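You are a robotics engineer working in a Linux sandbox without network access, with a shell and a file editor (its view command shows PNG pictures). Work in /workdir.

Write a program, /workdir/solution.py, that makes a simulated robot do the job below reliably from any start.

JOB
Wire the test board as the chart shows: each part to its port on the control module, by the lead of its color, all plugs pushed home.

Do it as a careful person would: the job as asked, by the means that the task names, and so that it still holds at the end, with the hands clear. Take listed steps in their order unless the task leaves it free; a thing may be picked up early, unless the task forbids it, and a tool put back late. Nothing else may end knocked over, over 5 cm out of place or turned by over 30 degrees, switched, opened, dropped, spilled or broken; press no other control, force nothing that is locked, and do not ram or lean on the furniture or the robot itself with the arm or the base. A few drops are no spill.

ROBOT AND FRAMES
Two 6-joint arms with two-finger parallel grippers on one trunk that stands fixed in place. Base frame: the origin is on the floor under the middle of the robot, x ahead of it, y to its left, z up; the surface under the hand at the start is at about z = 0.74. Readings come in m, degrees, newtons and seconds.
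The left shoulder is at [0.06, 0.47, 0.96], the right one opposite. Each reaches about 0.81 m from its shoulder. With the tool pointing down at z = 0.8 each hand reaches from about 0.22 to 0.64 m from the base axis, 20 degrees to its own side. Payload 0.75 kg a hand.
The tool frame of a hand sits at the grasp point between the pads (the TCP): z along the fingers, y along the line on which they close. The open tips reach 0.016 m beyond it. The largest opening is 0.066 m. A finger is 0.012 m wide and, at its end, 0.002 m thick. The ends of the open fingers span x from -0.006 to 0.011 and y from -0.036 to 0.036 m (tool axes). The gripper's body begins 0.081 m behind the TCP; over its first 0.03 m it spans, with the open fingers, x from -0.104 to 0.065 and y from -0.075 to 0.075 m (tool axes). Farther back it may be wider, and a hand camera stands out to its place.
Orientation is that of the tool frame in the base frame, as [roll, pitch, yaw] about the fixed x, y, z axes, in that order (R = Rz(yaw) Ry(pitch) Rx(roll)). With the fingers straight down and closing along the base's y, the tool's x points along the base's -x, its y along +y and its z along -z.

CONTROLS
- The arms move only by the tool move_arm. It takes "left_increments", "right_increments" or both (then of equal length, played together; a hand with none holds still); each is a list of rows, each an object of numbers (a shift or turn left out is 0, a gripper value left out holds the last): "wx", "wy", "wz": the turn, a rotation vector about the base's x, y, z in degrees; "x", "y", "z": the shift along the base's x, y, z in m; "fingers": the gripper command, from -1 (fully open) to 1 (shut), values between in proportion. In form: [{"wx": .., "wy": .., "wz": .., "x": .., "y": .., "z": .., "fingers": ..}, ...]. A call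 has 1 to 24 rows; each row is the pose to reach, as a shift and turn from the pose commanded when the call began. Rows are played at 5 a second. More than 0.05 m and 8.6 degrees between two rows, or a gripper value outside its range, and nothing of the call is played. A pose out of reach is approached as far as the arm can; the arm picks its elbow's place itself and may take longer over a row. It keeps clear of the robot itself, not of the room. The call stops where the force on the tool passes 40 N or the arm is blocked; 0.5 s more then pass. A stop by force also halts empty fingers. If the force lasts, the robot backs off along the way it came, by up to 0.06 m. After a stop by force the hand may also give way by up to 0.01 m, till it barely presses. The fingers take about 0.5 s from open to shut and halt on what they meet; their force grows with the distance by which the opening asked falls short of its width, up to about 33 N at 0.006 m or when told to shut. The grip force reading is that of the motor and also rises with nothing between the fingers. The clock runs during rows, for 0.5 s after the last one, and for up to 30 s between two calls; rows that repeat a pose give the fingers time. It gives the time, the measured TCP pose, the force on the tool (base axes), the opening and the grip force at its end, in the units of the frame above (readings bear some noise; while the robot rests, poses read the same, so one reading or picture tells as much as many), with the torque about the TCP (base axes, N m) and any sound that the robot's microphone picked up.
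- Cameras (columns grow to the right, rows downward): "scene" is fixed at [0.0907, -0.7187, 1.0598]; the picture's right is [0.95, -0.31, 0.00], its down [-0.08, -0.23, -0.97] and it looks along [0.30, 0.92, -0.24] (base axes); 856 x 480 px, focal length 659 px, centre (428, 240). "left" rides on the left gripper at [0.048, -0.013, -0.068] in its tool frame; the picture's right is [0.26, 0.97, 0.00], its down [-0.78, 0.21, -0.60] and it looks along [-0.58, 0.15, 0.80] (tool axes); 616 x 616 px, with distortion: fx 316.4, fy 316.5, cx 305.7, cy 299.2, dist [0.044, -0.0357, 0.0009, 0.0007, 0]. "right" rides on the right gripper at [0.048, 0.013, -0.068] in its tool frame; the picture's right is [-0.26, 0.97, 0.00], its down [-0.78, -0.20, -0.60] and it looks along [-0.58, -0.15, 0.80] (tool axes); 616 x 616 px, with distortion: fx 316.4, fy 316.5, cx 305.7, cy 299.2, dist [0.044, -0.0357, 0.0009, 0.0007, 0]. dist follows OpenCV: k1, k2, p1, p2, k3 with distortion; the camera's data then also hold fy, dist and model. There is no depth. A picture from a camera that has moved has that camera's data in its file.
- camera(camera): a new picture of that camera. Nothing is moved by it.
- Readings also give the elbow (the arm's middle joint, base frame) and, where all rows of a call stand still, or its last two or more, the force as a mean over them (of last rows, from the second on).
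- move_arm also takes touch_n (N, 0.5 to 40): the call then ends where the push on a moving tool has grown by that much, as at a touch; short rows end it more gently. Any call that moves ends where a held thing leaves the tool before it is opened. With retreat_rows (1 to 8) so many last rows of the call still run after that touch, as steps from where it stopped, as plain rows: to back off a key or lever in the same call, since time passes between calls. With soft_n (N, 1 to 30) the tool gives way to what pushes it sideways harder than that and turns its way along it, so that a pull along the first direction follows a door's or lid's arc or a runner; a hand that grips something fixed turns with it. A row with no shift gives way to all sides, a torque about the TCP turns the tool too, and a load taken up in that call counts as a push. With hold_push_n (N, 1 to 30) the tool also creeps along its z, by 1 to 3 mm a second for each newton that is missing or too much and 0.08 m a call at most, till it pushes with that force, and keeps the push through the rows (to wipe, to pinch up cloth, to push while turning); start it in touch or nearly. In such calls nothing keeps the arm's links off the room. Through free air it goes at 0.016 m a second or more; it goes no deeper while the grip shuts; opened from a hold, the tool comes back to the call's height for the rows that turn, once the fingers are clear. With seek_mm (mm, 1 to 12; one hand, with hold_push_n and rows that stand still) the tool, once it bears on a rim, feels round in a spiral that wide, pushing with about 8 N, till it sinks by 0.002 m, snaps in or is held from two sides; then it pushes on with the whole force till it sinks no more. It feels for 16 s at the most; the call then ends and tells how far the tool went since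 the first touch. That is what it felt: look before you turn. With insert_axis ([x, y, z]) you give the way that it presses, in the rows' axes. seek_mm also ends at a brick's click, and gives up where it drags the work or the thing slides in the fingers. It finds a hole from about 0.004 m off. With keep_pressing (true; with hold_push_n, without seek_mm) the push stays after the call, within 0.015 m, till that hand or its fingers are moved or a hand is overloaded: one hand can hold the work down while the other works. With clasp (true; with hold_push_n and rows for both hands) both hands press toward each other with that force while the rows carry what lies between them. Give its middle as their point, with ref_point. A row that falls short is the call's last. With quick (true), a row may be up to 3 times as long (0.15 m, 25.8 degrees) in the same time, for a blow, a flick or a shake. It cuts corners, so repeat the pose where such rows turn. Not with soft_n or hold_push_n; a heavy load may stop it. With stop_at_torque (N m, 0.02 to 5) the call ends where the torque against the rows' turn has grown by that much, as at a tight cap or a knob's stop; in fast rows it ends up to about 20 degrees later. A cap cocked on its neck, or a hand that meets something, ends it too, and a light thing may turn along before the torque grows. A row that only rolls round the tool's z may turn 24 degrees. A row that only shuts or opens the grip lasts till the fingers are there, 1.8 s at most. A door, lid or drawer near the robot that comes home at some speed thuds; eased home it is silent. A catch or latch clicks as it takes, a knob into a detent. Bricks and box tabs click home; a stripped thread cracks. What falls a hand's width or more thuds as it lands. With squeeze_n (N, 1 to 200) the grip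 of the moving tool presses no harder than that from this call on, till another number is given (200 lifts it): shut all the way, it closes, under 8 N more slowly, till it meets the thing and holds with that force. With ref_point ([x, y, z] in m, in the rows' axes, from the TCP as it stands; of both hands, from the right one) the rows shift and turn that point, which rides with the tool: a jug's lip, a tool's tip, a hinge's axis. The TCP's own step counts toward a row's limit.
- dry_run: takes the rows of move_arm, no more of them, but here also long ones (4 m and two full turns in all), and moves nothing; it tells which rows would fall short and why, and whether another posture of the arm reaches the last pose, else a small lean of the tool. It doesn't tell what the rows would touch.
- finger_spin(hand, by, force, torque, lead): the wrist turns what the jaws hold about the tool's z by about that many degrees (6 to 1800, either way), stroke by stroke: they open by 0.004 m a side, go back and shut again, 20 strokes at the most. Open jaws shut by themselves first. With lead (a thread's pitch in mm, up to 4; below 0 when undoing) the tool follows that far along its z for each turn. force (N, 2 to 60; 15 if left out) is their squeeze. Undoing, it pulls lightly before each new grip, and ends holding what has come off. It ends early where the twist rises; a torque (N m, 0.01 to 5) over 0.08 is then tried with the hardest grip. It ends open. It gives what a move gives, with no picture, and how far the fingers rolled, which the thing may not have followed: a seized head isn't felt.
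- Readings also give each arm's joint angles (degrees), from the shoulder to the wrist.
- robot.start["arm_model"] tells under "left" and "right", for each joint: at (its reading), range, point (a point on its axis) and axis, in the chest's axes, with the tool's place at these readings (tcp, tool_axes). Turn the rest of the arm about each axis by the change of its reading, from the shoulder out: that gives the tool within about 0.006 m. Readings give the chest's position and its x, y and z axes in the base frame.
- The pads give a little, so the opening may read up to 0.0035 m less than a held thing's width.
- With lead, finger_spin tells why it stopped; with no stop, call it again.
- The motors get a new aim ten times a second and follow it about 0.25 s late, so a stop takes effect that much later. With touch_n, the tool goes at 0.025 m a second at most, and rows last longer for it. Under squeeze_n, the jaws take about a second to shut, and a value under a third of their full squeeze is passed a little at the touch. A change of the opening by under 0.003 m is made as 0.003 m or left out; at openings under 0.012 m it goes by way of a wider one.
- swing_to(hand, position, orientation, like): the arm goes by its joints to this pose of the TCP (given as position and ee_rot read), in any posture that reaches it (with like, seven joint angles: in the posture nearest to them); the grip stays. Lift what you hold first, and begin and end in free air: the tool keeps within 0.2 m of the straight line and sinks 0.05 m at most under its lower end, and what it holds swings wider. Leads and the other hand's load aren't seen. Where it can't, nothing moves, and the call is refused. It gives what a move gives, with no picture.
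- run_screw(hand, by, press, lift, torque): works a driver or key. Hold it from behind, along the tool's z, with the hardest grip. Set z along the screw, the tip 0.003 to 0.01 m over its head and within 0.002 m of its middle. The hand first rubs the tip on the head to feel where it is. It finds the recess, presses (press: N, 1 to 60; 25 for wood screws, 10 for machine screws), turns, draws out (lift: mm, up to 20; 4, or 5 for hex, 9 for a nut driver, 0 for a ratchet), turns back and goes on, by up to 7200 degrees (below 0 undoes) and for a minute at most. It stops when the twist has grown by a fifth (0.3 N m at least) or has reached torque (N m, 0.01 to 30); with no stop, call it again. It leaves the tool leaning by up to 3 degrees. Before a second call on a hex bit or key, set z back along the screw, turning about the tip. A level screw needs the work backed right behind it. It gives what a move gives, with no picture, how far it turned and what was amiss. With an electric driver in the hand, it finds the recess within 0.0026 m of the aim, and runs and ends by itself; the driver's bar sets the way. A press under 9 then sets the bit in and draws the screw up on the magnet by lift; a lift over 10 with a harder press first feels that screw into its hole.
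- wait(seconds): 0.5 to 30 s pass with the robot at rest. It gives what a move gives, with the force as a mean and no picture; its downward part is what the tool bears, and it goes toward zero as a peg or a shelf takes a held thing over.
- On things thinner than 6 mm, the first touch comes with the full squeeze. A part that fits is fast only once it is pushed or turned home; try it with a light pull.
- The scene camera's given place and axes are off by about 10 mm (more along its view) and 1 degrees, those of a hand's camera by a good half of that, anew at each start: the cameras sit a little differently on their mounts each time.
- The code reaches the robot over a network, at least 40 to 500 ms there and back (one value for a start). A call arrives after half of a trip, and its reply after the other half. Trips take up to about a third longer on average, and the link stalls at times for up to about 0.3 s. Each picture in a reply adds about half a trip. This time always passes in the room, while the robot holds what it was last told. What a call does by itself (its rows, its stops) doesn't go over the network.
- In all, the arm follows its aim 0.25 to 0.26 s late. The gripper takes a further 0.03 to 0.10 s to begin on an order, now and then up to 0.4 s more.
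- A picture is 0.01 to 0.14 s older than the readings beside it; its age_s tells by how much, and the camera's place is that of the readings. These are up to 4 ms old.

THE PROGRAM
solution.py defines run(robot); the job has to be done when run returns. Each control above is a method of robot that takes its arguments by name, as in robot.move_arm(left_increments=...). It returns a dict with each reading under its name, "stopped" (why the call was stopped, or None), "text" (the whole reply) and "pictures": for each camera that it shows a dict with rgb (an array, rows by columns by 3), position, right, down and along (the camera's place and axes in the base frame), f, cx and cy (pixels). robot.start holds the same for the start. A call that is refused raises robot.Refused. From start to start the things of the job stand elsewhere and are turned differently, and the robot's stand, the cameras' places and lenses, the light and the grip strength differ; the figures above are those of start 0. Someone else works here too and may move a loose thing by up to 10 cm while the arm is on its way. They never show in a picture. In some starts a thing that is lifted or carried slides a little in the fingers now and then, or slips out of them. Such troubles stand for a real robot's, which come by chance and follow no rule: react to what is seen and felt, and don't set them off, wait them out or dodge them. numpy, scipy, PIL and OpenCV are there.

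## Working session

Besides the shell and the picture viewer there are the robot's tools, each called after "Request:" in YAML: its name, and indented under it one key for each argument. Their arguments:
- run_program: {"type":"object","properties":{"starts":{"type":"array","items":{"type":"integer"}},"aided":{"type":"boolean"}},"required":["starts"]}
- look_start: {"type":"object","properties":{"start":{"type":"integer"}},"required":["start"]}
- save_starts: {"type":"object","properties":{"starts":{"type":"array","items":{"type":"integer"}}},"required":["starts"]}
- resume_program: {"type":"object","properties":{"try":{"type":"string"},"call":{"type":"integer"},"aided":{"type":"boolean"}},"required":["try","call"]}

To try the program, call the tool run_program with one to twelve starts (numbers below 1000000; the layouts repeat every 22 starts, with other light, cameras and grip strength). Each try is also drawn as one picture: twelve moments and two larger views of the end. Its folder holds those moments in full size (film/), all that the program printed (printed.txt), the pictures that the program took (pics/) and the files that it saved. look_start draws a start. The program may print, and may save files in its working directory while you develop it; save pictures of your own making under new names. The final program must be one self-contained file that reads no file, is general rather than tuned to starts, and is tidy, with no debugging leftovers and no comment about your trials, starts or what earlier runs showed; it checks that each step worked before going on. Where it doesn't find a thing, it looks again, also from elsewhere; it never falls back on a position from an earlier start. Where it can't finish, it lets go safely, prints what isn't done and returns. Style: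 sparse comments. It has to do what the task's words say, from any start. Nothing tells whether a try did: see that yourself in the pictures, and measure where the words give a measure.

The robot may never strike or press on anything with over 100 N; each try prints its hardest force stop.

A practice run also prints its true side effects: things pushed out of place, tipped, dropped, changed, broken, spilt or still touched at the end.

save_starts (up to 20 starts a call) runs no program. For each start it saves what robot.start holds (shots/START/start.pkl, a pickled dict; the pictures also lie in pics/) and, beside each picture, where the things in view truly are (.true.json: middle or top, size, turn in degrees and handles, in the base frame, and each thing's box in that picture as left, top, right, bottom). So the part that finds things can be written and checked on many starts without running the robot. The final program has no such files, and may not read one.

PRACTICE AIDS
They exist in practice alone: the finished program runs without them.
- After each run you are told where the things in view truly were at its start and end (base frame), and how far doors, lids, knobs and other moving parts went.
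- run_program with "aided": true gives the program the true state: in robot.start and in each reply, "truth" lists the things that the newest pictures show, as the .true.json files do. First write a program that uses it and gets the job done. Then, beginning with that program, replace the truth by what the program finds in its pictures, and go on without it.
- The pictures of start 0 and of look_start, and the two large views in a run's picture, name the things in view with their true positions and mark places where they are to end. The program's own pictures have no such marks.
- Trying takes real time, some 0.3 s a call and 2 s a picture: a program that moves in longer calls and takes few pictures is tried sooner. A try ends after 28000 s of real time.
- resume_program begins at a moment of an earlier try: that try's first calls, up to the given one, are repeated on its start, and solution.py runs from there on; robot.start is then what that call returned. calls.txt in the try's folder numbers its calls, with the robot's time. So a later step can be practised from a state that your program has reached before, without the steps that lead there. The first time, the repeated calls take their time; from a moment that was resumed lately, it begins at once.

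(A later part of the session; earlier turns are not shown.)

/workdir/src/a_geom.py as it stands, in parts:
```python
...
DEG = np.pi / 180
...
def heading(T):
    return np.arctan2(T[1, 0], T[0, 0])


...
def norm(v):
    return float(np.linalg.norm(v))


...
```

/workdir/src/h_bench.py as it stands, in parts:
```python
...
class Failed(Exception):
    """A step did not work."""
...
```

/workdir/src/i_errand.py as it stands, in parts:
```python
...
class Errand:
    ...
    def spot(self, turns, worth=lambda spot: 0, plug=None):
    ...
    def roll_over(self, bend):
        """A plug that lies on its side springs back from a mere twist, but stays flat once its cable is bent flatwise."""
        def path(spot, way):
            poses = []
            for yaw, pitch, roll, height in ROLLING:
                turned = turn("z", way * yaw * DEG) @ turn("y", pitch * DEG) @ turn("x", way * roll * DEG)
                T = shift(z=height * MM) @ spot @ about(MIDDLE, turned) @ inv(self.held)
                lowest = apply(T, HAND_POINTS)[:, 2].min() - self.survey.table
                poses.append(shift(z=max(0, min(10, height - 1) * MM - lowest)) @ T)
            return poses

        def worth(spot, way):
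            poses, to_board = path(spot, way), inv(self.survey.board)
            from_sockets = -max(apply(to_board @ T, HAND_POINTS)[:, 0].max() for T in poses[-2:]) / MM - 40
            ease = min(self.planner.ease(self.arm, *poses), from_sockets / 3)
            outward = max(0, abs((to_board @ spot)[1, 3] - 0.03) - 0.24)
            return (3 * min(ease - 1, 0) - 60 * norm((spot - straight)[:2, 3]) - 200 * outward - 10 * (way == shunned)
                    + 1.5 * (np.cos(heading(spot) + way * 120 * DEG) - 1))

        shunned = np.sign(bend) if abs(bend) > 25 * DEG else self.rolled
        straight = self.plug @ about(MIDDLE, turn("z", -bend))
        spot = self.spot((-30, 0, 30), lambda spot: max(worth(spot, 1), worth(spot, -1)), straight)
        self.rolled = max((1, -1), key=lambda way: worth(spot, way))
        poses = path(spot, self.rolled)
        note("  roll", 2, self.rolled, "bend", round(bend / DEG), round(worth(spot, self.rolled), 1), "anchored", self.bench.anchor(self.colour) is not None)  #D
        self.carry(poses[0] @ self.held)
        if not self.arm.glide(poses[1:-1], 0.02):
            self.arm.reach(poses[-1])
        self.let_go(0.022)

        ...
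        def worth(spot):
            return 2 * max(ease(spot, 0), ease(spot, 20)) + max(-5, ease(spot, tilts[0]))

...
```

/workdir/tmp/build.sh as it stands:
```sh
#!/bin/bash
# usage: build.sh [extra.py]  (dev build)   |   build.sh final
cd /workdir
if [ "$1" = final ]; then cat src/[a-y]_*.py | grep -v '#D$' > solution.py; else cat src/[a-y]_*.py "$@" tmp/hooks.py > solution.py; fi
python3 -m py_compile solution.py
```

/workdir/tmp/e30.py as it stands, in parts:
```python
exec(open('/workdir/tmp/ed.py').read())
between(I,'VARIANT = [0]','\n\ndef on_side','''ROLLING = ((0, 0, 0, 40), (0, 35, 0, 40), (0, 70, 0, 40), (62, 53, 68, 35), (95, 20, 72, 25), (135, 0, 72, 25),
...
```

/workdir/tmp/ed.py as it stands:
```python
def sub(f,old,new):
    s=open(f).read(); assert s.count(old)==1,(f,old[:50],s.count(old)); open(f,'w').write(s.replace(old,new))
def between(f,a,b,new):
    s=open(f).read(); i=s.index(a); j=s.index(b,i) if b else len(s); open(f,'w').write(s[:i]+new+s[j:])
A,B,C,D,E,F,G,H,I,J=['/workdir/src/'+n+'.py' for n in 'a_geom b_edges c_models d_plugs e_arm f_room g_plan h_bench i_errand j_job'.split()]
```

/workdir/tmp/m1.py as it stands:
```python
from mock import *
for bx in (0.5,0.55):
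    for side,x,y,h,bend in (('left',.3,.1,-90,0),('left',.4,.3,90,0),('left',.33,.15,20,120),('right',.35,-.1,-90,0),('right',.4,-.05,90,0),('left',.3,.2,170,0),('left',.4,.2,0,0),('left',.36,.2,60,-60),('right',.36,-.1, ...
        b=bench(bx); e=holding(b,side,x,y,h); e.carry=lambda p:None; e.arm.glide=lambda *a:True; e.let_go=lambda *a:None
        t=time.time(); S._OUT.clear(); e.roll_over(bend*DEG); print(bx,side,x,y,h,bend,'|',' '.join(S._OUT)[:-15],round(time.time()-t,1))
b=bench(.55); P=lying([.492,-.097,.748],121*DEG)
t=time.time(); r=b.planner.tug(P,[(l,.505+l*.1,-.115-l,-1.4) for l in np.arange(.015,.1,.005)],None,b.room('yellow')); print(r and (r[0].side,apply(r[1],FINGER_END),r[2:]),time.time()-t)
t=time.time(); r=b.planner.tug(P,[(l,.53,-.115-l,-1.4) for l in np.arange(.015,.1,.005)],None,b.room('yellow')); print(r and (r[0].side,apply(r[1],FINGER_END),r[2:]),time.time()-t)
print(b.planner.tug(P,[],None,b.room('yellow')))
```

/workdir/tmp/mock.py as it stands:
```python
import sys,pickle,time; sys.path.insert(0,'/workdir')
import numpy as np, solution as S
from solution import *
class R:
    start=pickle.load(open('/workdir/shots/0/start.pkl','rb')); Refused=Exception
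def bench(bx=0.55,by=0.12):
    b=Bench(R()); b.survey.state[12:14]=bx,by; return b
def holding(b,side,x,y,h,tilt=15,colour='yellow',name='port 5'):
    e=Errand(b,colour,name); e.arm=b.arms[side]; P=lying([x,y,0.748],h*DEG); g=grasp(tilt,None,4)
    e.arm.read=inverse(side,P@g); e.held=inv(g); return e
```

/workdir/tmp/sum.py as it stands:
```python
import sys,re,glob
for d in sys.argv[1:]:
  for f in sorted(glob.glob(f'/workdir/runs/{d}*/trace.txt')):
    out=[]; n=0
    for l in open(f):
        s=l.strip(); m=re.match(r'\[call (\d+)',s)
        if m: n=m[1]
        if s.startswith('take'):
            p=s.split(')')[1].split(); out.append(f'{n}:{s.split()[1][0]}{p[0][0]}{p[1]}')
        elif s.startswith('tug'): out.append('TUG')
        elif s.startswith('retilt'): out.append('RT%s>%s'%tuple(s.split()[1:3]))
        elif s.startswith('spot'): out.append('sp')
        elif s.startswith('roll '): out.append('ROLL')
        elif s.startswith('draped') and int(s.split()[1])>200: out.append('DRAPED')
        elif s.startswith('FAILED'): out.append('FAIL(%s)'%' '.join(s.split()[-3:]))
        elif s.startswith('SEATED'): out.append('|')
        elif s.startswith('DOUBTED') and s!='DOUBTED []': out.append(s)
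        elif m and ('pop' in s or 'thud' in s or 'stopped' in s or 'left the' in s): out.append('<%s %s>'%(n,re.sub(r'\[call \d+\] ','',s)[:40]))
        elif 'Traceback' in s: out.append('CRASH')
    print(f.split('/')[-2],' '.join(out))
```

```bash
cd /workdir; python3 - <<'EOF'
exec(open('/workdir/tmp/ed.py').read())
sub(I,'self.spot((-30, 0, 30), lambda spot: max(worth','self.spot(range(-60, 61, 30), lambda spot: max(worth')
sub(I,'''        poses = path(spot, self.rolled)
''','''        if worth(spot, self.rolled) < -32:
            raise Failed("there was no room to roll the plug over")
        poses = path(spot, self.rolled)
''')
EOF
tmp/build.sh; cd tmp; sed -i 's/t=time.time(); S._OUT.clear(); e.roll_over(bend\*DEG);/t=time.time(); S._OUT.clear()\n        try: e.roll_over(bend*DEG)\n        except Failed as w: S._OUT.append(str(w)+" "*15)\n       /' m1.py; python3 m1.py | head -18
```

```text
0.5 left 0.3 0.1 -90 0 |   spot (390 130 748 | r0 p0 h-150) -7.3   roll 2 -1 bend 0 -7.3 6.7
0.5 left 0.4 0.3 90 0 |   spot (390 295 748 | r0 p0 h90) -3.5   roll 2 1 bend 0 -3.5 1.3
0.5 left 0.33 0.15 20 120 |   spot (390 145 748 | r0 p0 h-160) -4.2   roll 2 -1 bend 120 -4.2 4.0
0.5 right 0.35 -0.1 -90 0 |   spot (345 -80 748 | r0 p0 h-60) -4.7   roll 2 -1 bend 0 -4.7 2.2
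0.5 right 0.4 -0.05 90 0 |   spot (375 -110 748 | r0 p0 h150) -16.8   roll 2 1 bend 0 -16.8 6.4
0.5 left 0.3 0.2 170 0 |   spot (375 280 748 | r0 p0 h-130) -6.3   roll 2 1 bend 0 -6.3 9.7
0.5 left 0.4 0.2 0 0 |   spot (375 205 748 | r0 p0 h60) -5.2   roll 2 1 bend 0 -5.2 4.3
0.5 left 0.36 0.2 60 -60 |   spot (360 205 748 | r0 p0 h60) -3.9   roll 2 1 bend -60 -3.9 3.4
0.5 right 0.36 -0.1 -60 60 |   spot (360 -80 748 | r0 p0 h-60) -4.9   roll 2 -1 bend 60 -4.9 3.3
0.55 left 0.3 0.1 -90 0 |   spot (380 130 748 | r0 p0 h-150) -6.1   roll 2 -1 bend 0 -6.1 9.9
0.55 left 0.4 0.3 90 0 |   spot (395 295 748 | r0 p0 h90) -3.2   roll 2 1 bend 0 -3.2 1.1
0.55 left 0.33 0.15 20 120 |   spot (380 145 748 | r0 p0 h-160) -3.6   roll 2 -1 bend 120 -3.6 4.2
0.55 right 0.35 -0.1 -90 0 |   spot (350 -80 748 | r0 p0 h-60) -4.8   roll 2 -1 bend 0 -4.8 2.8
0.55 right 0.4 -0.05 90 0 |   spot (380 -125 748 | r0 p0 h150) -13.5   roll 2 1 bend 0 -13.5 7.3
0.55 left 0.3 0.2 170 0 |   spot (380 265 748 | r0 p0 h-160) -6.3   roll 2 1 bend 0 -6.3 7.2
0.55 left 0.4 0.2 0 0 |   spot (410 190 748 | r0 p0 h60) -3.2   roll 2 1 bend 0 -3.2 2.9
0.55 left 0.36 0.2 60 -60 |   spot (350 205 748 | r0 p0 h60) -3.4   roll 2 1 bend -60 -3.4 2.6
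0.55 right 0.36 -0.1 -60 60 |   spot (350 -80 748 | r0 p0 h-60) -4.6   roll 2 -1 bend 60 -4.6 2.4
```

```bash
cd /workdir; python3 - <<'EOF'
exec(open('/workdir/tmp/ed.py').read())
sub(I,'''            return (3 * min(ease - 1, 0) - 60 * norm((spot - straight)[:2, 3]) - 200 * outward - 10 * (way == shunned)
                    + 1.5 * (np.cos(heading(spot) + way * 120 * DEG) - 1))
''','''            kinked = np.cos(heading(spot) - heading(straight)) < 0.7
            return (3 * min(ease - 1, 0) - 60 * norm((spot - straight)[:2, 3]) - 200 * outward - 7 * kinked
                    - 10 * (way == shunned) + 1.5 * (np.cos(heading(spot) + way * 120 * DEG) - 1))
''')
EOF
tmp/build.sh; cd tmp; python3 m1.py | head -9
```

```text
0.5 left 0.3 0.1 -90 0 |   spot (390 130 748 | r0 p0 h-150) -14.3   roll 2 -1 bend 0 -14.3 14.4
0.5 left 0.4 0.3 90 0 |   spot (390 295 748 | r0 p0 h90) -3.5   roll 2 1 bend 0 -3.5 1.9
0.5 left 0.33 0.15 20 120 |   spot (375 190 748 | r0 p0 h-130) -5.5   roll 2 -1 bend 120 -5.5 7.4
0.5 right 0.35 -0.1 -90 0 |   spot (345 -80 748 | r0 p0 h-60) -4.7   roll 2 -1 bend 0 -4.7 2.7
0.5 right 0.4 -0.05 90 0 |   spot (375 -110 748 | r0 p0 h150) -23.8   roll 2 1 bend 0 -23.8 7.8
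0.5 left 0.3 0.2 170 0 |   spot (375 265 748 | r0 p0 h-160) -7.9   roll 2 1 bend 0 -7.9 8.3
0.5 left 0.4 0.2 0 0 |   spot (345 235 748 | r0 p0 h30) -7.0   roll 2 1 bend 0 -7.0 6.5
0.5 left 0.36 0.2 60 -60 |   spot (360 265 748 | r0 p0 h90) -6.8   roll 2 1 bend -60 -6.8 6.0
0.5 right 0.36 -0.1 -60 60 |   spot (360 -80 748 | r0 p0 h-60) -11.9   roll 2 -1 bend 60 -11.9 5.8
```

Request:
run_program:
  starts: [36,62,65,38,51,45,27,37,24,53,54,42]
  aided: true

```text
start 36: the program ran to its end; ended at 720 s after 369 calls; force stops 0; side effects: none; picture: runs/022_start36/film.png
truly, at the start (base frame, m): yellow lead middle [0.388, 0.261, 0.743]; yellow plug middle [0.358, 0.465, 0.748], turned 7.0 degrees; yellow plug middle [0.412, 0.056, 0.748], turned -175.0 degrees; red lead middle [0.405, 0.286, 0.745]; red plug middle [0.422, 0.484, 0.748], turned 14.0 degrees; red plug middle [0.32, 0.102, 0.748], turned 154.0 degrees; white lead middle [0.364, 0.188, 0.743]; white plug middle [0.312, 0.386, 0.748], turned 20.0 degrees; white plug middle [0.371, -0.016, 0.748], turned 173.0 degrees; blue lead middle [0.377, 0.121, 0.746]; blue plug middle [0.362, 0.325, 0.748], turned 2.0 degrees; blue plug middle [0.409, -0.083, 0.748], turned -170.0 degrees; green lead middle [0.45, 0.099, 0.743]; green plug middle [0.442, 0.305, 0.748], turned 2.0 degrees; green plug middle [0.458, -0.107, 0.748], turned -178.0 degrees
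truly, at the end (base frame, m): yellow lead middle [0.396, 0.262, 0.743]; yellow plug middle [0.358, 0.464, 0.748], turned 7.0 degrees; yellow plug middle [0.448, 0.063, 0.748], turned -166.0 degrees; red lead middle [0.462, 0.253, 0.772]; red plug middle [0.54, 0.394, 0.78], turned -87.0 degrees; red plug middle [0.389, 0.223, 0.755], turned -48.0 degrees; white lead middle [0.473, 0.051, 0.778]; white plug middle [0.54, 0.131, 0.781], turned -93.0 degrees; white plug middle [0.54, -0.104, 0.78], turned -93.0 degrees; blue lead middle [0.432, 0.286, 0.761]; blue plug middle [0.541, 0.315, 0.78], turned -91.0 degrees; blue plug middle [0.541, 0.25, 0.78], turned -89.0 degrees; green lead middle [0.452, 0.082, 0.758]; green plug middle [0.541, 0.21, 0.78], turned -89.0 degrees; green plug middle [0.541, -0.04, 0.78], turned -90.0 degrees; thumb nut middle [0.56, 0.641, 0.864], turned -90.0 degrees
Stopped: the rows must be a list of 1 to 24 entries
Not done: red to port 3, yellow to door switch, yellow to port 5
FAILED white sensor the fingers did not close on the right thing ; FAILED red port 3 the fingers did not close on the right thing ; FAILED red port 3 the plug was not where it had been seen

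start 62: the program ran to its end; ended at 820 s after 440 calls; force stops 0; side effects: none; picture: runs/022_start62/film.png
truly, at the start (base frame, m): yellow lead middle [0.405, 0.149, 0.743]; yellow plug middle [0.405, 0.355, 0.748], turned -2.0 degrees; yellow plug middle [0.397, -0.057, 0.748], turned 173.0 degrees; red lead middle [0.349, 0.112, 0.743]; red plug middle [0.348, 0.318, 0.748], turned 0.0 degrees; red plug middle [0.349, -0.094, 0.748], turned -180.0 degrees; white lead middle [0.386, 0.008, 0.743]; white plug middle [0.389, 0.214, 0.748], turned 0.0 degrees; white plug middle [0.381, -0.198, 0.748], turned 179.0 degrees; blue lead middle [0.426, 0.09, 0.743]; blue plug middle [0.421, 0.296, 0.748], turned 3.0 degrees; blue plug middle [0.433, -0.116, 0.748], turned -175.0 degrees; green lead middle [0.464, 0.019, 0.743]; green plug middle [0.457, 0.225, 0.748], turned 2.0 degrees; green plug middle [0.47, -0.187, 0.748], turned -178.0 degrees; scaled impeller middle [0.545, 0.45, 0.752], turned -70.0 degrees
truly, at the end (base frame, m): yellow lead middle [0.433, -0.06, 0.76]; yellow plug middle [0.54, -0.011, 0.78], turned -87.0 degrees; yellow plug middle [0.541, -0.075, 0.78], turned -88.0 degrees; red lead middle [0.446, 0.17, 0.763]; red plug middle [0.54, 0.294, 0.781], turned -87.0 degrees; red plug middle [0.541, 0.07, 0.78], turned -89.0 degrees; white lead middle [0.446, -0.089, 0.763]; white plug middle [0.541, 0.03, 0.78], turned -89.0 degrees; white plug middle [0.541, -0.205, 0.78], turned -91.0 degrees; blue lead middle [0.439, 0.154, 0.76]; blue plug middle [0.541, 0.215, 0.78], turned -90.0 degrees; blue plug middle [0.541, 0.15, 0.78], turned -89.0 degrees; green lead middle [0.454, -0.019, 0.759]; green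 plug middle [0.541, 0.11, 0.78], turned -90.0 degrees; green plug middle [0.54, -0.139, 0.78], turned -93.0 degrees; thumb nut middle [0.56, 0.541, 0.864], turned -90.0 degrees
All ten plugs are home.
FAILED white port 4 the plug was not where it had been seen ; FAILED yellow door switch the fingers did not close on the right thing ; FAILED yellow port 5 the lead or the hand caught on something

start 65: the program ran to its end; ended at 719 s after 368 calls; force stops 1, the hardest at 40 N; side effects: none; picture: runs/022_start65/film.png
truly, at the start (base frame, m): yellow lead middle [0.279, 0.239, 0.743]; yellow plug middle [0.312, 0.439, 0.748], turned -2.0 degrees; yellow plug middle [0.263, 0.039, 0.748], turned -170.0 degrees; red lead middle [0.271, 0.081, 0.744]; red plug middle [0.246, 0.285, 0.748], turned 13.0 degrees; red plug middle [0.278, -0.125, 0.748], turned -179.0 degrees; white lead middle [0.308, 0.181, 0.744]; white plug middle [0.262, 0.38, 0.748], turned 20.0 degrees; white plug middle [0.336, -0.023, 0.748], turned -172.0 degrees; blue lead middle [0.384, 0.286, 0.744]; blue plug middle [0.399, 0.492, 0.748], turned -4.0 degrees; blue plug middle [0.368, 0.081, 0.748], turned 174.0 degrees; green lead middle [0.379, 0.135, 0.743]; green plug middle [0.333, 0.336, 0.748], turned 13.0 degrees; green plug middle [0.425, -0.066, 0.748], turned -167.0 degrees; thumb nut middle [0.51, 0.641, 0.864], turned -90.0 degrees
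truly, at the end (base frame, m): yellow lead middle [0.382, 0.051, 0.76]; yellow plug middle [0.491, 0.09, 0.78], turned -90.0 degrees; yellow plug middle [0.491, 0.025, 0.78], turned -90.0 degrees; red lead middle [0.395, 0.286, 0.764]; red plug middle [0.491, 0.395, 0.78], turned -90.0 degrees; red plug middle [0.491, 0.17, 0.78], turned -90.0 degrees; white lead middle [0.398, 0.013, 0.76]; white plug middle [0.491, 0.13, 0.78], turned -90.0 degrees; white plug middle [0.491, -0.105, 0.78], turned -90.0 degrees; blue lead middle [0.392, 0.258, 0.758]; blue plug middle [0.491, 0.315, 0.78], turned -90.0 degrees; blue plug middle [0.491, 0.25, 0.78], turned -89.0 degrees; green lead middle [0.408, 0.098, 0.762]; green plug middle [0.491, 0.21, 0.78], turned -90.0 degrees; green plug middle [0.491, -0.04, 0.78], turned -91.0 degrees; thumb nut middle [0.51, 0.641, 0.864], turned -90.0 degrees
All ten plugs are home.
FAILED green wash motor the fingers did not close on the right thing

start 38: the program ran to its end; ended at 913 s after 408 calls; force stops 0; side effects: none; picture: runs/022_start38/film.png
truly, at the start (base frame, m): yellow lead middle [0.23, 0.217, 0.743]; yellow plug middle [0.243, 0.423, 0.748], turned -4.0 degrees; yellow plug middle [0.218, 0.011, 0.748], turned 177.0 degrees; red lead middle [0.308, 0.239, 0.743]; red plug middle [0.32, 0.444, 0.748], turned -6.0 degrees; red plug middle [0.301, 0.034, 0.748], turned 177.0 degrees; white lead middle [0.286, 0.116, 0.744]; white plug middle [0.339, 0.315, 0.748], turned -21.0 degrees; white plug middle [0.253, -0.087, 0.748], turned 169.0 degrees; blue lead middle [0.35, 0.08, 0.743]; blue plug middle [0.378, 0.284, 0.748], turned -8.0 degrees; blue plug middle [0.323, -0.124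, 0.748], turned 172.0 degrees; green lead middle [0.406, 0.182, 0.743]; green plug middle [0.387, 0.387, 0.748], turned 5.0 degrees; green plug middle [0.424, -0.023, 0.748], turned -175.0 degrees; thumb nut middle [0.51, 0.641, 0.864], turned -90.0 degrees
truly, at the end (base frame, m): yellow lead middle [0.382, 0.05, 0.759]; yellow plug middle [0.491, 0.09, 0.78], turned -91.0 degrees; yellow plug middle [0.49, 0.025, 0.779], turned -89.0 degrees; red lead middle [0.394, 0.285, 0.766]; red plug middle [0.49, 0.395, 0.78], turned -89.0 degrees; red plug middle [0.491, 0.17, 0.78], turned -90.0 degrees; white lead middle [0.398, 0.009, 0.76]; white plug middle [0.491, 0.13, 0.78], turned -89.0 degrees; white plug middle [0.491, -0.105, 0.78], turned -90.0 degrees; blue lead middle [0.382, 0.279, 0.76]; blue plug middle [0.491, 0.315, 0.78], turned -91.0 degrees; blue plug middle [0.491, 0.25, 0.78], turned -88.0 degrees; green lead middle [0.401, 0.085, 0.759]; green plug middle [0.491, 0.21, 0.78], turned -89.0 degrees; green plug middle [0.491, -0.04, 0.78], turned -91.0 degrees; thumb nut middle [0.51, 0.641, 0.864], turned -90.0 degrees
All ten plugs are home.
FAILED yellow door switch the fingers did not get down ; FAILED yellow door switch the fingers did not get down

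start 51: the program ran to its end; ended at 883 s after 390 calls; force stops 0; side effects: none; picture: runs/022_start51/film.png
truly, at the start (base frame, m): yellow lead middle [0.34, 0.228, 0.743]; yellow plug middle [0.37, 0.431, 0.748], turned -7.0 degrees; yellow plug middle [0.305, 0.024, 0.748], turned 172.0 degrees; red lead middle [0.339, 0.067, 0.744]; red plug middle [0.292, 0.267, 0.748], turned 12.0 degrees; red plug middle [0.353, -0.134, 0.748], turned 171.0 degrees; white lead middle [0.371, 0.123, 0.745]; white plug middle [0.376, 0.322, 0.748], turned 14.0 degrees; white plug middle [0.323, -0.075, 0.748], turned 169.0 degrees; blue lead middle [0.415, 0.166, 0.743]; blue plug middle [0.43, 0.372, 0.748], turned -4.0 degrees; blue plug middle [0.4, -0.039, 0.748], turned 176.0 degrees; green lead middle [0.46, 0.077, 0.743]; green plug middle [0.466, 0.283, 0.748], turned -2.0 degrees; green plug middle [0.454, -0.129, 0.748], turned 178.0 degrees; scaled impeller middle [0.545, 0.55, 0.752], turned -70.0 degrees
truly, at the end (base frame, m): yellow lead middle [0.432, 0.053, 0.76]; yellow plug middle [0.541, 0.09, 0.78], turned -90.0 degrees; yellow plug middle [0.54, 0.025, 0.78], turned -91.0 degrees; red lead middle [0.444, 0.285, 0.766]; red plug middle [0.54, 0.395, 0.78], turned -89.0 degrees; red plug middle [0.541, 0.17, 0.78], turned -90.0 degrees; white lead middle [0.448, 0.01, 0.76]; white plug middle [0.541, 0.13, 0.78], turned -90.0 degrees; white plug middle [0.541, -0.105, 0.78], turned -91.0 degrees; blue lead middle [0.432, 0.279, 0.76]; blue plug middle [0.541, 0.316, 0.78], turned -92.0 degrees; blue plug middle [0.541, 0.25, 0.78], turned -88.0 degrees; green lead middle [0.452, 0.083, 0.759]; green plug middle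 [0.541, 0.21, 0.78], turned -90.0 degrees; green plug middle [0.541, -0.04, 0.78], turned -91.0 degrees; scaled impeller middle [0.545, 0.55, 0.752], turned -70.0 degrees
All ten plugs are home.

start 45: the program ran to its end; ended at 733 s after 379 calls; force stops 0; side effects: none; picture: runs/022_start45/film.png
truly, at the start (base frame, m): yellow lead middle [0.324, 0.208, 0.743]; yellow plug middle [0.344, 0.412, 0.748], turned -4.0 degrees; yellow plug middle [0.29, 0.005, 0.748], turned 168.0 degrees; red lead middle [0.309, 0.049, 0.745]; red plug middle [0.291, 0.253, 0.748], turned 12.0 degrees; red plug middle [0.302, -0.157, 0.748], turned 176.0 degrees; white lead middle [0.433, 0.205, 0.743]; white plug middle [0.486, 0.403, 0.748], turned -14.0 degrees; white plug middle [0.412, 0.004, 0.748], turned -176.0 degrees; blue lead middle [0.379, 0.054, 0.743]; blue plug middle [0.406, 0.258, 0.748], turned -6.0 degrees; blue plug middle [0.359, -0.151, 0.748], turned 173.0 degrees; green lead middle [0.429, 0.139, 0.745]; green plug middle [0.413, 0.345, 0.748], turned 1.0 degrees; green plug middle [0.454, -0.065, 0.748], turned -174.0 degrees
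truly, at the end (base frame, m): yellow lead middle [0.432, 0.002, 0.76]; yellow plug middle [0.541, 0.04, 0.78], turned -91.0 degrees; yellow plug middle [0.541, -0.025, 0.78], turned -89.0 degrees; red lead middle [0.444, 0.235, 0.766]; red plug middle [0.541, 0.345, 0.78], turned -89.0 degrees; red plug middle [0.541, 0.12, 0.78], turned -90.0 degrees; white lead middle [0.45, -0.036, 0.762]; white plug middle [0.541, 0.08, 0.78], turned -90.0 degrees; white plug middle [0.541, -0.155, 0.78], turned -90.0 degrees; blue lead middle [0.432, 0.238, 0.76]; blue plug middle [0.541, 0.265, 0.78], turned -91.0 degrees; blue plug middle [0.541, 0.2, 0.78], turned -89.0 degrees; green lead middle [0.456, 0.027, 0.76]; green plug middle [0.541, 0.16, 0.78], turned -90.0 degrees; green plug middle [0.541, -0.09, 0.78], turned -91.0 degrees; thumb nut middle [0.56, 0.591, 0.864], turned -90.0 degrees
All ten plugs are home.
FAILED white sensor the fingers did not close on the right thing

start 27: the program ran to its end; ended at 1142 s after 662 calls; force stops 0; side effects: none; picture: runs/022_start27/film.png
truly, at the start (base frame, m): yellow lead middle [0.217, 0.1, 0.743]; yellow plug middle [0.223, 0.306, 0.748], turned -2.0 degrees; yellow plug middle [0.212, -0.106, 0.748], turned 178.0 degrees; red lead middle [0.368, 0.285, 0.743]; red plug middle [0.396, 0.489, 0.748], turned -7.0 degrees; red plug middle [0.349, 0.08, 0.748], turned 174.0 degrees; white lead middle [0.295, 0.137, 0.743]; white plug middle [0.313, 0.342, 0.748], turned -5.0 degrees; white plug middle [0.277, -0.068, 0.748], turned 175.0 degrees; blue lead middle [0.403, 0.089, 0.743]; blue plug middle [0.384, 0.293, 0.748], turned 2.0 degrees; blue plug middle [0.424, -0.116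, 0.748], turned -174.0 degrees; green lead middle [0.391, 0.086, 0.744]; green plug middle [0.429, 0.285, 0.748], turned 0.0 degrees; green plug middle [0.349, -0.113, 0.748], turned 176.0 degrees; thumb nut middle [0.51, 0.641, 0.864], turned -90.0 degrees
truly, at the end (base frame, m): yellow lead middle [0.29, 0.079, 0.753]; yellow plug middle [0.491, 0.09, 0.78], turned -90.0 degrees; red lead middle [0.397, 0.273, 0.759]; red plug middle [0.49, 0.395, 0.78], turned -88.0 degrees; red plug middle [0.491, 0.17, 0.78], turned -90.0 degrees; white lead middle [0.398, 0.009, 0.76]; white plug middle [0.491, 0.13, 0.78], turned -90.0 degrees; white plug middle [0.491, -0.105, 0.78], turned -90.0 degrees; blue lead middle [0.401, 0.251, 0.764]; blue plug middle [0.491, 0.315, 0.78], turned -91.0 degrees; blue plug middle [0.491, 0.25, 0.78], turned -89.0 degrees; green lead middle [0.403, 0.085, 0.759]; green plug middle [0.491, 0.21, 0.78], turned -90.0 degrees; green plug middle [0.491, -0.04, 0.78], turned -91.0 degrees; thumb nut middle [0.51, 0.641, 0.864], turned -90.0 degrees; scaled impeller middle [0.495, 0.55, 0.752], turned -70.0 degrees
Not done: yellow to door switch
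FAILED yellow door switch the fingers did not get down

start 37: the program ran to its end; ended at 803 s after 395 calls; force stops 0; side effects: none; picture: runs/022_start37/film.png
truly, at the start (base frame, m): yellow lead middle [0.305, 0.001, 0.743]; yellow plug middle [0.292, 0.206, 0.748], turned 6.0 degrees; yellow plug middle [0.338, -0.198, 0.748], turned -158.0 degrees; red lead middle [0.329, 0.081, 0.743]; red plug middle [0.322, 0.287, 0.748], turned 2.0 degrees; red plug middle [0.342, -0.124, 0.748], turned -174.0 degrees; white lead middle [0.433, 0.14, 0.744]; white plug middle [0.48, 0.341, 0.748], turned -11.0 degrees; white plug middle [0.369, -0.056, 0.748], turned 158.0 degrees; blue lead middle [0.394, -0.018, 0.743]; blue plug middle [0.36, 0.186, 0.748], turned 9.0 degrees; blue plug middle [0.427, -0.221, 0.748], turned -171.0 degrees; green lead middle [0.456, 0.009, 0.744]; green plug middle [0.424, 0.212, 0.748], turned 8.0 degrees; green plug middle [0.477, -0.196, 0.748], turned -177.0 degrees
truly, at the end (base frame, m): yellow lead middle [0.432, -0.052, 0.761]; yellow plug middle [0.54, -0.011, 0.78], turned -87.0 degrees; yellow plug middle [0.541, -0.075, 0.78], turned -89.0 degrees; red lead middle [0.444, 0.185, 0.765]; red plug middle [0.541, 0.295, 0.78], turned -89.0 degrees; red plug middle [0.54, 0.071, 0.78], turned -91.0 degrees; white lead middle [0.45, -0.097, 0.76]; white plug middle [0.541, 0.03, 0.78], turned -91.0 degrees; white plug middle [0.541, -0.205, 0.78], turned -90.0 degrees; blue lead middle [0.436, 0.168, 0.76]; blue plug middle [0.541, 0.215, 0.78], turned -91.0 degrees; blue plug middle [0.541, 0.15, 0.78], turned -88.0 degrees; green lead middle [0.452, -0.017, 0.759]; green plug middle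 [0.541, 0.11, 0.78], turned -89.0 degrees; green plug middle [0.541, -0.14, 0.78], turned -91.0 degrees; thumb nut middle [0.56, 0.541, 0.864], turned -90.0 degrees
All ten plugs are home.

start 24: the program ran to its end; ended at 665 s after 369 calls; force stops 0; side effects: none; picture: runs/022_start24/film.png
truly, at the start (base frame, m): yellow lead middle [0.248, 0.015, 0.743]; yellow plug middle [0.232, 0.22, 0.748], turned 5.0 degrees; yellow plug middle [0.267, -0.19, 0.748], turned -172.0 degrees; red lead middle [0.296, 0.124, 0.743]; red plug middle [0.346, 0.324, 0.748], turned -10.0 degrees; red plug middle [0.272, -0.079, 0.748], turned -176.0 degrees; white lead middle [0.321, 0.119, 0.745]; white plug middle [0.28, 0.321, 0.748], turned 10.0 degrees; white plug middle [0.338, -0.085, 0.748], turned 177.0 degrees; blue lead middle [0.362, -0.017, 0.743]; blue plug middle [0.396, 0.186, 0.748], turned -10.0 degrees; blue plug middle [0.324, -0.219, 0.748], turned 168.0 degrees; green lead middle [0.427, 0.076, 0.743]; green plug middle [0.412, 0.282, 0.748], turned 4.0 degrees; green plug middle [0.441, -0.129, 0.748], turned -176.0 degrees; thumb nut middle [0.51, 0.541, 0.864], turned -90.0 degrees
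truly, at the end (base frame, m): yellow lead middle [0.382, -0.049, 0.76]; yellow plug middle [0.491, -0.01, 0.78], turned -90.0 degrees; yellow plug middle [0.491, -0.075, 0.78], turned -90.0 degrees; red lead middle [0.394, 0.186, 0.765]; red plug middle [0.491, 0.07, 0.78], turned -90.0 degrees; white lead middle [0.398, -0.09, 0.76]; white plug middle [0.491, 0.03, 0.78], turned -90.0 degrees; white plug middle [0.491, -0.205, 0.78], turned -90.0 degrees; blue lead middle [0.382, 0.184, 0.76]; blue plug middle [0.491, 0.215, 0.78], turned -91.0 degrees; blue plug middle [0.491, 0.15, 0.78], turned -88.0 degrees; green lead middle [0.402, -0.015, 0.759]; green plug middle [0.491, 0.11, 0.78], turned -90.0 degrees; green plug middle [0.491, -0.14, 0.78], turned -90.0 degrees; thumb nut middle [0.51, 0.541, 0.864], turned -90.0 degrees; pump housing middle [0.496, 0.595, 0.851], turned -90.0 degrees
All ten plugs are home.

start 53: the program ran to its end; ended at 644 s after 368 calls; force stops 0; side effects: none; picture: runs/022_start53/film.png
truly, at the start (base frame, m): yellow lead middle [0.248, 0.178, 0.744]; yellow plug middle [0.245, 0.384, 0.748], turned 0.0 degrees; yellow plug middle [0.245, -0.028, 0.748], turned 177.0 degrees; red lead middle [0.251, 0.103, 0.743]; red plug middle [0.283, 0.307, 0.748], turned -9.0 degrees; red plug middle [0.221, -0.101, 0.748], turned 174.0 degrees; white lead middle [0.357, 0.215, 0.743]; white plug middle [0.359, 0.421, 0.748], turned -1.0 degrees; white plug middle [0.354, 0.009, 0.748], turned 179.0 degrees; blue lead middle [0.374, 0.066, 0.743]; blue plug middle [0.388, 0.272, 0.748], turned -4.0 degrees; blue plug middle [0.361, -0.139, 0.748], turned 176.0 degrees; green lead middle [0.426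, 0.177, 0.743]; green plug middle [0.436, 0.383, 0.748], turned -3.0 degrees; green plug middle [0.416, -0.029, 0.748], turned 177.0 degrees; scaled impeller middle [0.495, 0.55, 0.752], turned -70.0 degrees
truly, at the end (base frame, m): yellow lead middle [0.394, 0.088, 0.76]; yellow plug middle [0.491, 0.09, 0.78], turned -90.0 degrees; yellow plug middle [0.491, 0.025, 0.78], turned -90.0 degrees; red lead middle [0.411, 0.254, 0.77]; red plug middle [0.491, 0.395, 0.78], turned -88.0 degrees; red plug middle [0.491, 0.17, 0.78], turned -90.0 degrees; white lead middle [0.398, 0.01, 0.759]; white plug middle [0.491, 0.13, 0.78], turned -89.0 degrees; white plug middle [0.491, -0.105, 0.78], turned -91.0 degrees; blue lead middle [0.381, 0.28, 0.76]; blue plug middle [0.491, 0.316, 0.78], turned -92.0 degrees; blue plug middle [0.491, 0.25, 0.78], turned -90.0 degrees; green lead middle [0.402, 0.083, 0.759]; green plug middle [0.491, 0.21, 0.78], turned -89.0 degrees; green plug middle [0.491, -0.039, 0.78], turned -92.0 degrees; scaled impeller middle [0.495, 0.55, 0.752], turned -70.0 degrees
All ten plugs are home.

start 54: the program ran to its end; ended at 764 s after 407 calls; force stops 0; side effects: none; picture: runs/022_start54/film.png
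truly, at the start (base frame, m): yellow lead middle [0.289, 0.075, 0.744]; yellow plug middle [0.248, 0.275, 0.748], turned 17.0 degrees; yellow plug middle [0.354, -0.116, 0.748], turned -151.0 degrees; red lead middle [0.259, -0.036, 0.743]; red plug middle [0.267, 0.17, 0.748], turned -5.0 degrees; red plug middle [0.251, -0.241, 0.748], turned 178.0 degrees; white lead middle [0.321, -0.015, 0.743]; white plug middle [0.306, 0.188, 0.748], turned 11.0 degrees; white plug middle [0.319, -0.22, 0.748], turned -177.0 degrees; blue lead middle [0.353, 0.051, 0.743]; blue plug middle [0.308, 0.252, 0.748], turned 18.0 degrees; blue plug middle [0.394, -0.151, 0.748], turned -168.0 degrees; green lead middle [0.42, -0.061, 0.743]; green plug middle [0.411, 0.145, 0.748], turned 2.0 degrees; green plug middle [0.429, -0.267, 0.748], turned -178.0 degrees; wiring chart middle [0.731, -0.008, 0.873], turned -97.0 degrees
truly, at the end (base frame, m): yellow lead middle [0.382, -0.099, 0.761]; yellow plug middle [0.491, -0.06, 0.78], turned -90.0 degrees; yellow plug middle [0.491, -0.125, 0.78], turned -89.0 degrees; red lead middle [0.394, 0.136, 0.764]; red plug middle [0.491, 0.245, 0.78], turned -89.0 degrees; red plug middle [0.491, 0.021, 0.78], turned -92.0 degrees; white lead middle [0.398, -0.14, 0.759]; white plug middle [0.491, -0.02, 0.78], turned -89.0 degrees; white plug middle [0.491, -0.255, 0.78], turned -91.0 degrees; blue lead middle [0.392, 0.108, 0.758]; blue plug middle [0.491, 0.165, 0.78], turned -90.0 degrees; blue plug middle [0.491, 0.1, 0.78], turned -88.0 degrees; green lead middle [0.407, -0.052, 0.76]; green plug middle [0.491, 0.06, 0.78], turned -91.0 degrees; green plug middle [0.491, -0.19, 0.78], turned -91.0 degrees; thumb nut middle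 [0.51, 0.491, 0.864], turned -90.0 degrees
All ten plugs are home.

start 42: the program ran to its end; ended at 782 s after 426 calls; force stops 0; side effects: none; picture: runs/022_start42/film.png
truly, at the start (base frame, m): yellow lead middle [0.301, 0.044, 0.743]; yellow plug middle [0.303, 0.25, 0.748], turned -1.0 degrees; yellow plug middle [0.298, -0.162, 0.748], turned 179.0 degrees; red lead middle [0.324, 0.101, 0.743]; red plug middle [0.317, 0.307, 0.748], turned 2.0 degrees; red plug middle [0.32, -0.104, 0.748], turned 176.0 degrees; white lead middle [0.353, -0.025, 0.743]; white plug middle [0.361, 0.181, 0.748], turned -4.0 degrees; white plug middle [0.335, -0.23, 0.748], turned 171.0 degrees; blue lead middle [0.411, -0.016, 0.743]; blue plug middle [0.41, 0.19, 0.748], turned 0.0 degrees; blue plug middle [0.412, -0.222, 0.748], turned -180.0 degrees; green lead middle [0.48, 0.156, 0.743]; green plug middle [0.475, 0.362, 0.748], turned 1.0 degrees; green plug middle [0.485, -0.049, 0.748], turned -178.0 degrees; thumb nut middle [0.56, 0.541, 0.864], turned -90.0 degrees
truly, at the end (base frame, m): yellow lead middle [0.432, -0.053, 0.76]; yellow plug middle [0.54, -0.011, 0.78], turned -87.0 degrees; yellow plug middle [0.541, -0.075, 0.78], turned -89.0 degrees; red lead middle [0.444, 0.186, 0.765]; red plug middle [0.541, 0.295, 0.78], turned -90.0 degrees; red plug middle [0.541, 0.07, 0.78], turned -90.0 degrees; white lead middle [0.448, -0.091, 0.759]; white plug middle [0.541, 0.03, 0.78], turned -90.0 degrees; white plug middle [0.541, -0.204, 0.78], turned -92.0 degrees; blue lead middle [0.433, 0.178, 0.76]; blue plug middle [0.54, 0.216, 0.78], turned -93.0 degrees; blue plug middle [0.541, 0.15, 0.78], turned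 -90.0 degrees; green lead middle [0.452, -0.017, 0.759]; green plug middle [0.541, 0.11, 0.78], turned -90.0 degrees; green plug middle [0.541, -0.14, 0.78], turned -91.0 degrees; thumb nut middle [0.56, 0.541, 0.864], turned -90.0 degrees
All ten plugs are home.
FAILED white port 4 the fingers did not close on the right thing
```

```bash
cd /workdir; cp -r src old/src_022; python3 tmp/sum.py 022; tail -30 runs/022_start36/trace.txt | cut -c1-170
```

```text
022_start24 46:gr15 | 72:gl20 | 97:bl20 | 123:bl35 | 150:wr20 | 176:wl30 sp RT30>40 | 211:rl20 | 236:rl20 | 262:yr-20 sp RT-21>20 | 296:yN{} TUG 306:yl10 sp 322:yr30 |
022_start27 46:gr25 | 72:gl20 | 97:bl20 | 122:bl20 TUG 134:bl20 | 160:wr20 <203 stopped in row 10 (right hand): the arm > <204 heard: snap | stopped in row 9 (right ha> | 211:wl20 | 237:rl20 | 263:rl20 | 289:yN{} TUG FAIL(not get down) 301:yN{} TUG 311:yl20 |
022_start36 46:gr0 sp RT0>40 | 96:gl20 | 122:bl20 | 148:bl20 | 174:wr0 sp RT-1>25 FAIL(the right thing) 194:wr15 | 220:wl20 | 245:rl20 | 274:rl20 sp RT6>20 <293 stopped in row 6 (left hand): the held t> FAIL(the right thing) 300:rl5 sp ROLL 317:rl5 sp ROLL 334:rl40 FAIL(had been seen) 342:rl15 TUG 354:rl-10 sp ROLL
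022_start37 40:gr20 | 66:gl20 | 91:bl20 | 116:br20 sp 131:bl20 | 159:wr10 | 187:wl20 sp RT19>40 sp RT30>40 sp RT40>40 | 239:rl20 | 265:rl40 | 294:yr30 | 321:yl20 sp 337:yr20 sp RT20>40 <367 stopped in row 8 (right hand): the arm w> <368 heard: snap | stopped in row 8 (right ha> |
022_start38 40:gr-15 sp RT-15>30 | 76:gl20 sp RT16>20 | 110:bl20 | 135:bl20 | 161:wl25 sp 178:wl20 sp 195:wr0 | 221:wl20 sp RT1>20 | 256:rl20 | 281:rl20 | 306:yN{} TUG FAIL(not get down) 315:yN{} TUG FAIL(not get down) 324:yN{} TUG 334:yl40 | 363:yl20 |
022_start42 50:gr-20 sp RT-20>20 | 85:gl20 | 110:bl20 | 136:br15 sp 151:bl20 | 178:wr20 | 204:wl20 sp RT18>40 sp RT27>40 sp RT41>40 FAIL(the right thing) 243:wl-10 sp RT-10>40 | 277:rl20 | 302:rl35 | 328:yr35 | 354:yl20 sp 370:yr20 sp RT21>40 |
022_start45 42:gr-5 sp RT-7>25 | 77:gl20 sp RT36>20 | 111:bl20 | 137:bl20 | 165:wr-20 sp RT-21>20 FAIL(the right thing) 186:wr15 | 213:wl30 | 237:rl20 | 263:rl20 | 288:yr-5 sp RT-7>40 | 325:yl15 sp RT14>40 |
022_start51 46:gr10 sp RT10>40 | 105:gl20 | 131:bl20 | 177:bl20 | 220:wr20 | 245:wl20 | 270:rl20 | 295:rl15 | 320:yl40 | 345:yl35 |
022_start53 44:gr-10 sp RT-10>30 | 88:gl20 | 113:bl20 sp RT8>20 | 149:bl20 sp RT12>20 | 182:wr-5 sp RT-5>20 | 221:wl20 | 246:rl10 | 271:rl20 | 297:yl40 | 323:yl20 |
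022_start54 46:gr20 | 72:gl20 | 97:bl20 | 123:br20 TUG 136:br20 sp 152:bl35 TUG 167:bl35 | 194:wr20 | 220:wr40 | 246:rr35 sp 263:rl20 | 290:rl40 | 318:yr20 | 345:yl10 sp 361:yr20 |
022_start62 40:gr15 | 66:gl20 | 91:bl20 | 117:br10 sp 133:bl15 | 159:wr20 | 196:wl20 FAIL(had been seen) 202:wl-10 TUG 215:wl-10 sp RT-11>40 sp RT33>40 sp RT57>40 | 269:rl20 | 294:rl35 | 320:yr25 FAIL(the right thing) 331:yr25 | 358:yl20 DRAPED DRAPED DRAPED <373 stopped in row 6 (left hand): the arm wa> sp <374 stopped in row 8 (left hand): the arm wa> FAIL(caught on something) sp <375 stopped in row 8 (left hand): the arm wa> 379:yl-10 sp 394:yr40 |
022_start65 40:gr0 sp RT0>35 sp RT66>35 <59 stopped in row 4 (right hand): the force> FAIL(the right thing) 69:gr35 | 95:gl20 | 121:bl20 | 146:bl20 | 173:wr10 | 199:wN{} TUG 209:wl20 | 234:rN{} TUG 244:rl10 | 272:rl15 | 297:yl40 | 323:yl20 |
      [call 342 pic 83 left]
 look left [370. 193.] -10 {'red': ['(370 194 752 | r22 p26 h-180)']}
 take red (370 194 752 | r22 p26 h-180) left 15 for port 3
 tug red (370 194 752 | r22 p26 h-180) left [392. 170. 736.] yaw -74 tilt 12 opening 0.019 [  6.9 -39.4   0. ]
      [call 344 pic 84 left]
  cable 4.2 6.0
   miss [-0.5 -1.7  4.2] [-0.3, -0.9, 9.4]
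  grip 0.0
  pulled 0.0
  checkpoint 350
      [call 352 pic 85 left]
 look left [377. 154.] -10 {'red': ['(375 212 747 | r89 p19 h149)']}
      [call 354 pic 86 left]
 look left [375. 212.] -10 {'red': ['(374 213 745 | r90 p0 h150)']}
 take red (374 213 745 | r90 p0 h150) left -10 for port 3
      [call 357 pic 87 left]
  refit 0.98 True (380 211 750 | r92 p23 h149) [ 7.5 -1.8 -0.7]
  place (0.0, -5, (11.5, 0.03, 0)) (inf, -10)
      [call 358] left hand out of reach, approached as far as the arm can: row 3 (row 3: the arm can't take that pose from this posture; short by 0.005 m and 2.0 degre
      [call 359 pic 88 left]
  refit 0.96 True (380 211 751 | r90 p23 h149) [-0.7 -0.1  0.9]
   miss [ 3.6 -1.2  2.6] [-1.0, 1.9, 3.6]
   miss [-5.8  2.3 -3.5] [0.1, 0.1, 1.3]
  grip 0.0149
  spot (369 205 744 | r0 p0 h-170) -1.6
  roll 2 1 bend -10 -1.6 anchored True
      [call 364] left hand out of reach, approached as far as the arm can: row 20 (row 20: the arm would meet the robot's body; short by 0.006 m and 8.0 degrees)
      [call 365] left hand out of reach, approached as far as the arm can: row 1 (row 1: the arm would meet the robot's body; short by 0.004 m and 6.0 degrees)
      [call 366] left hand out of reach, approached as far as the arm can: row 1 (row 1: the arm would meet the robot's body; short by 0.012 m and 6.0 degrees)
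   miss [-7.4  8.9 76.8] [4.8, 0.6, 0.5]
```

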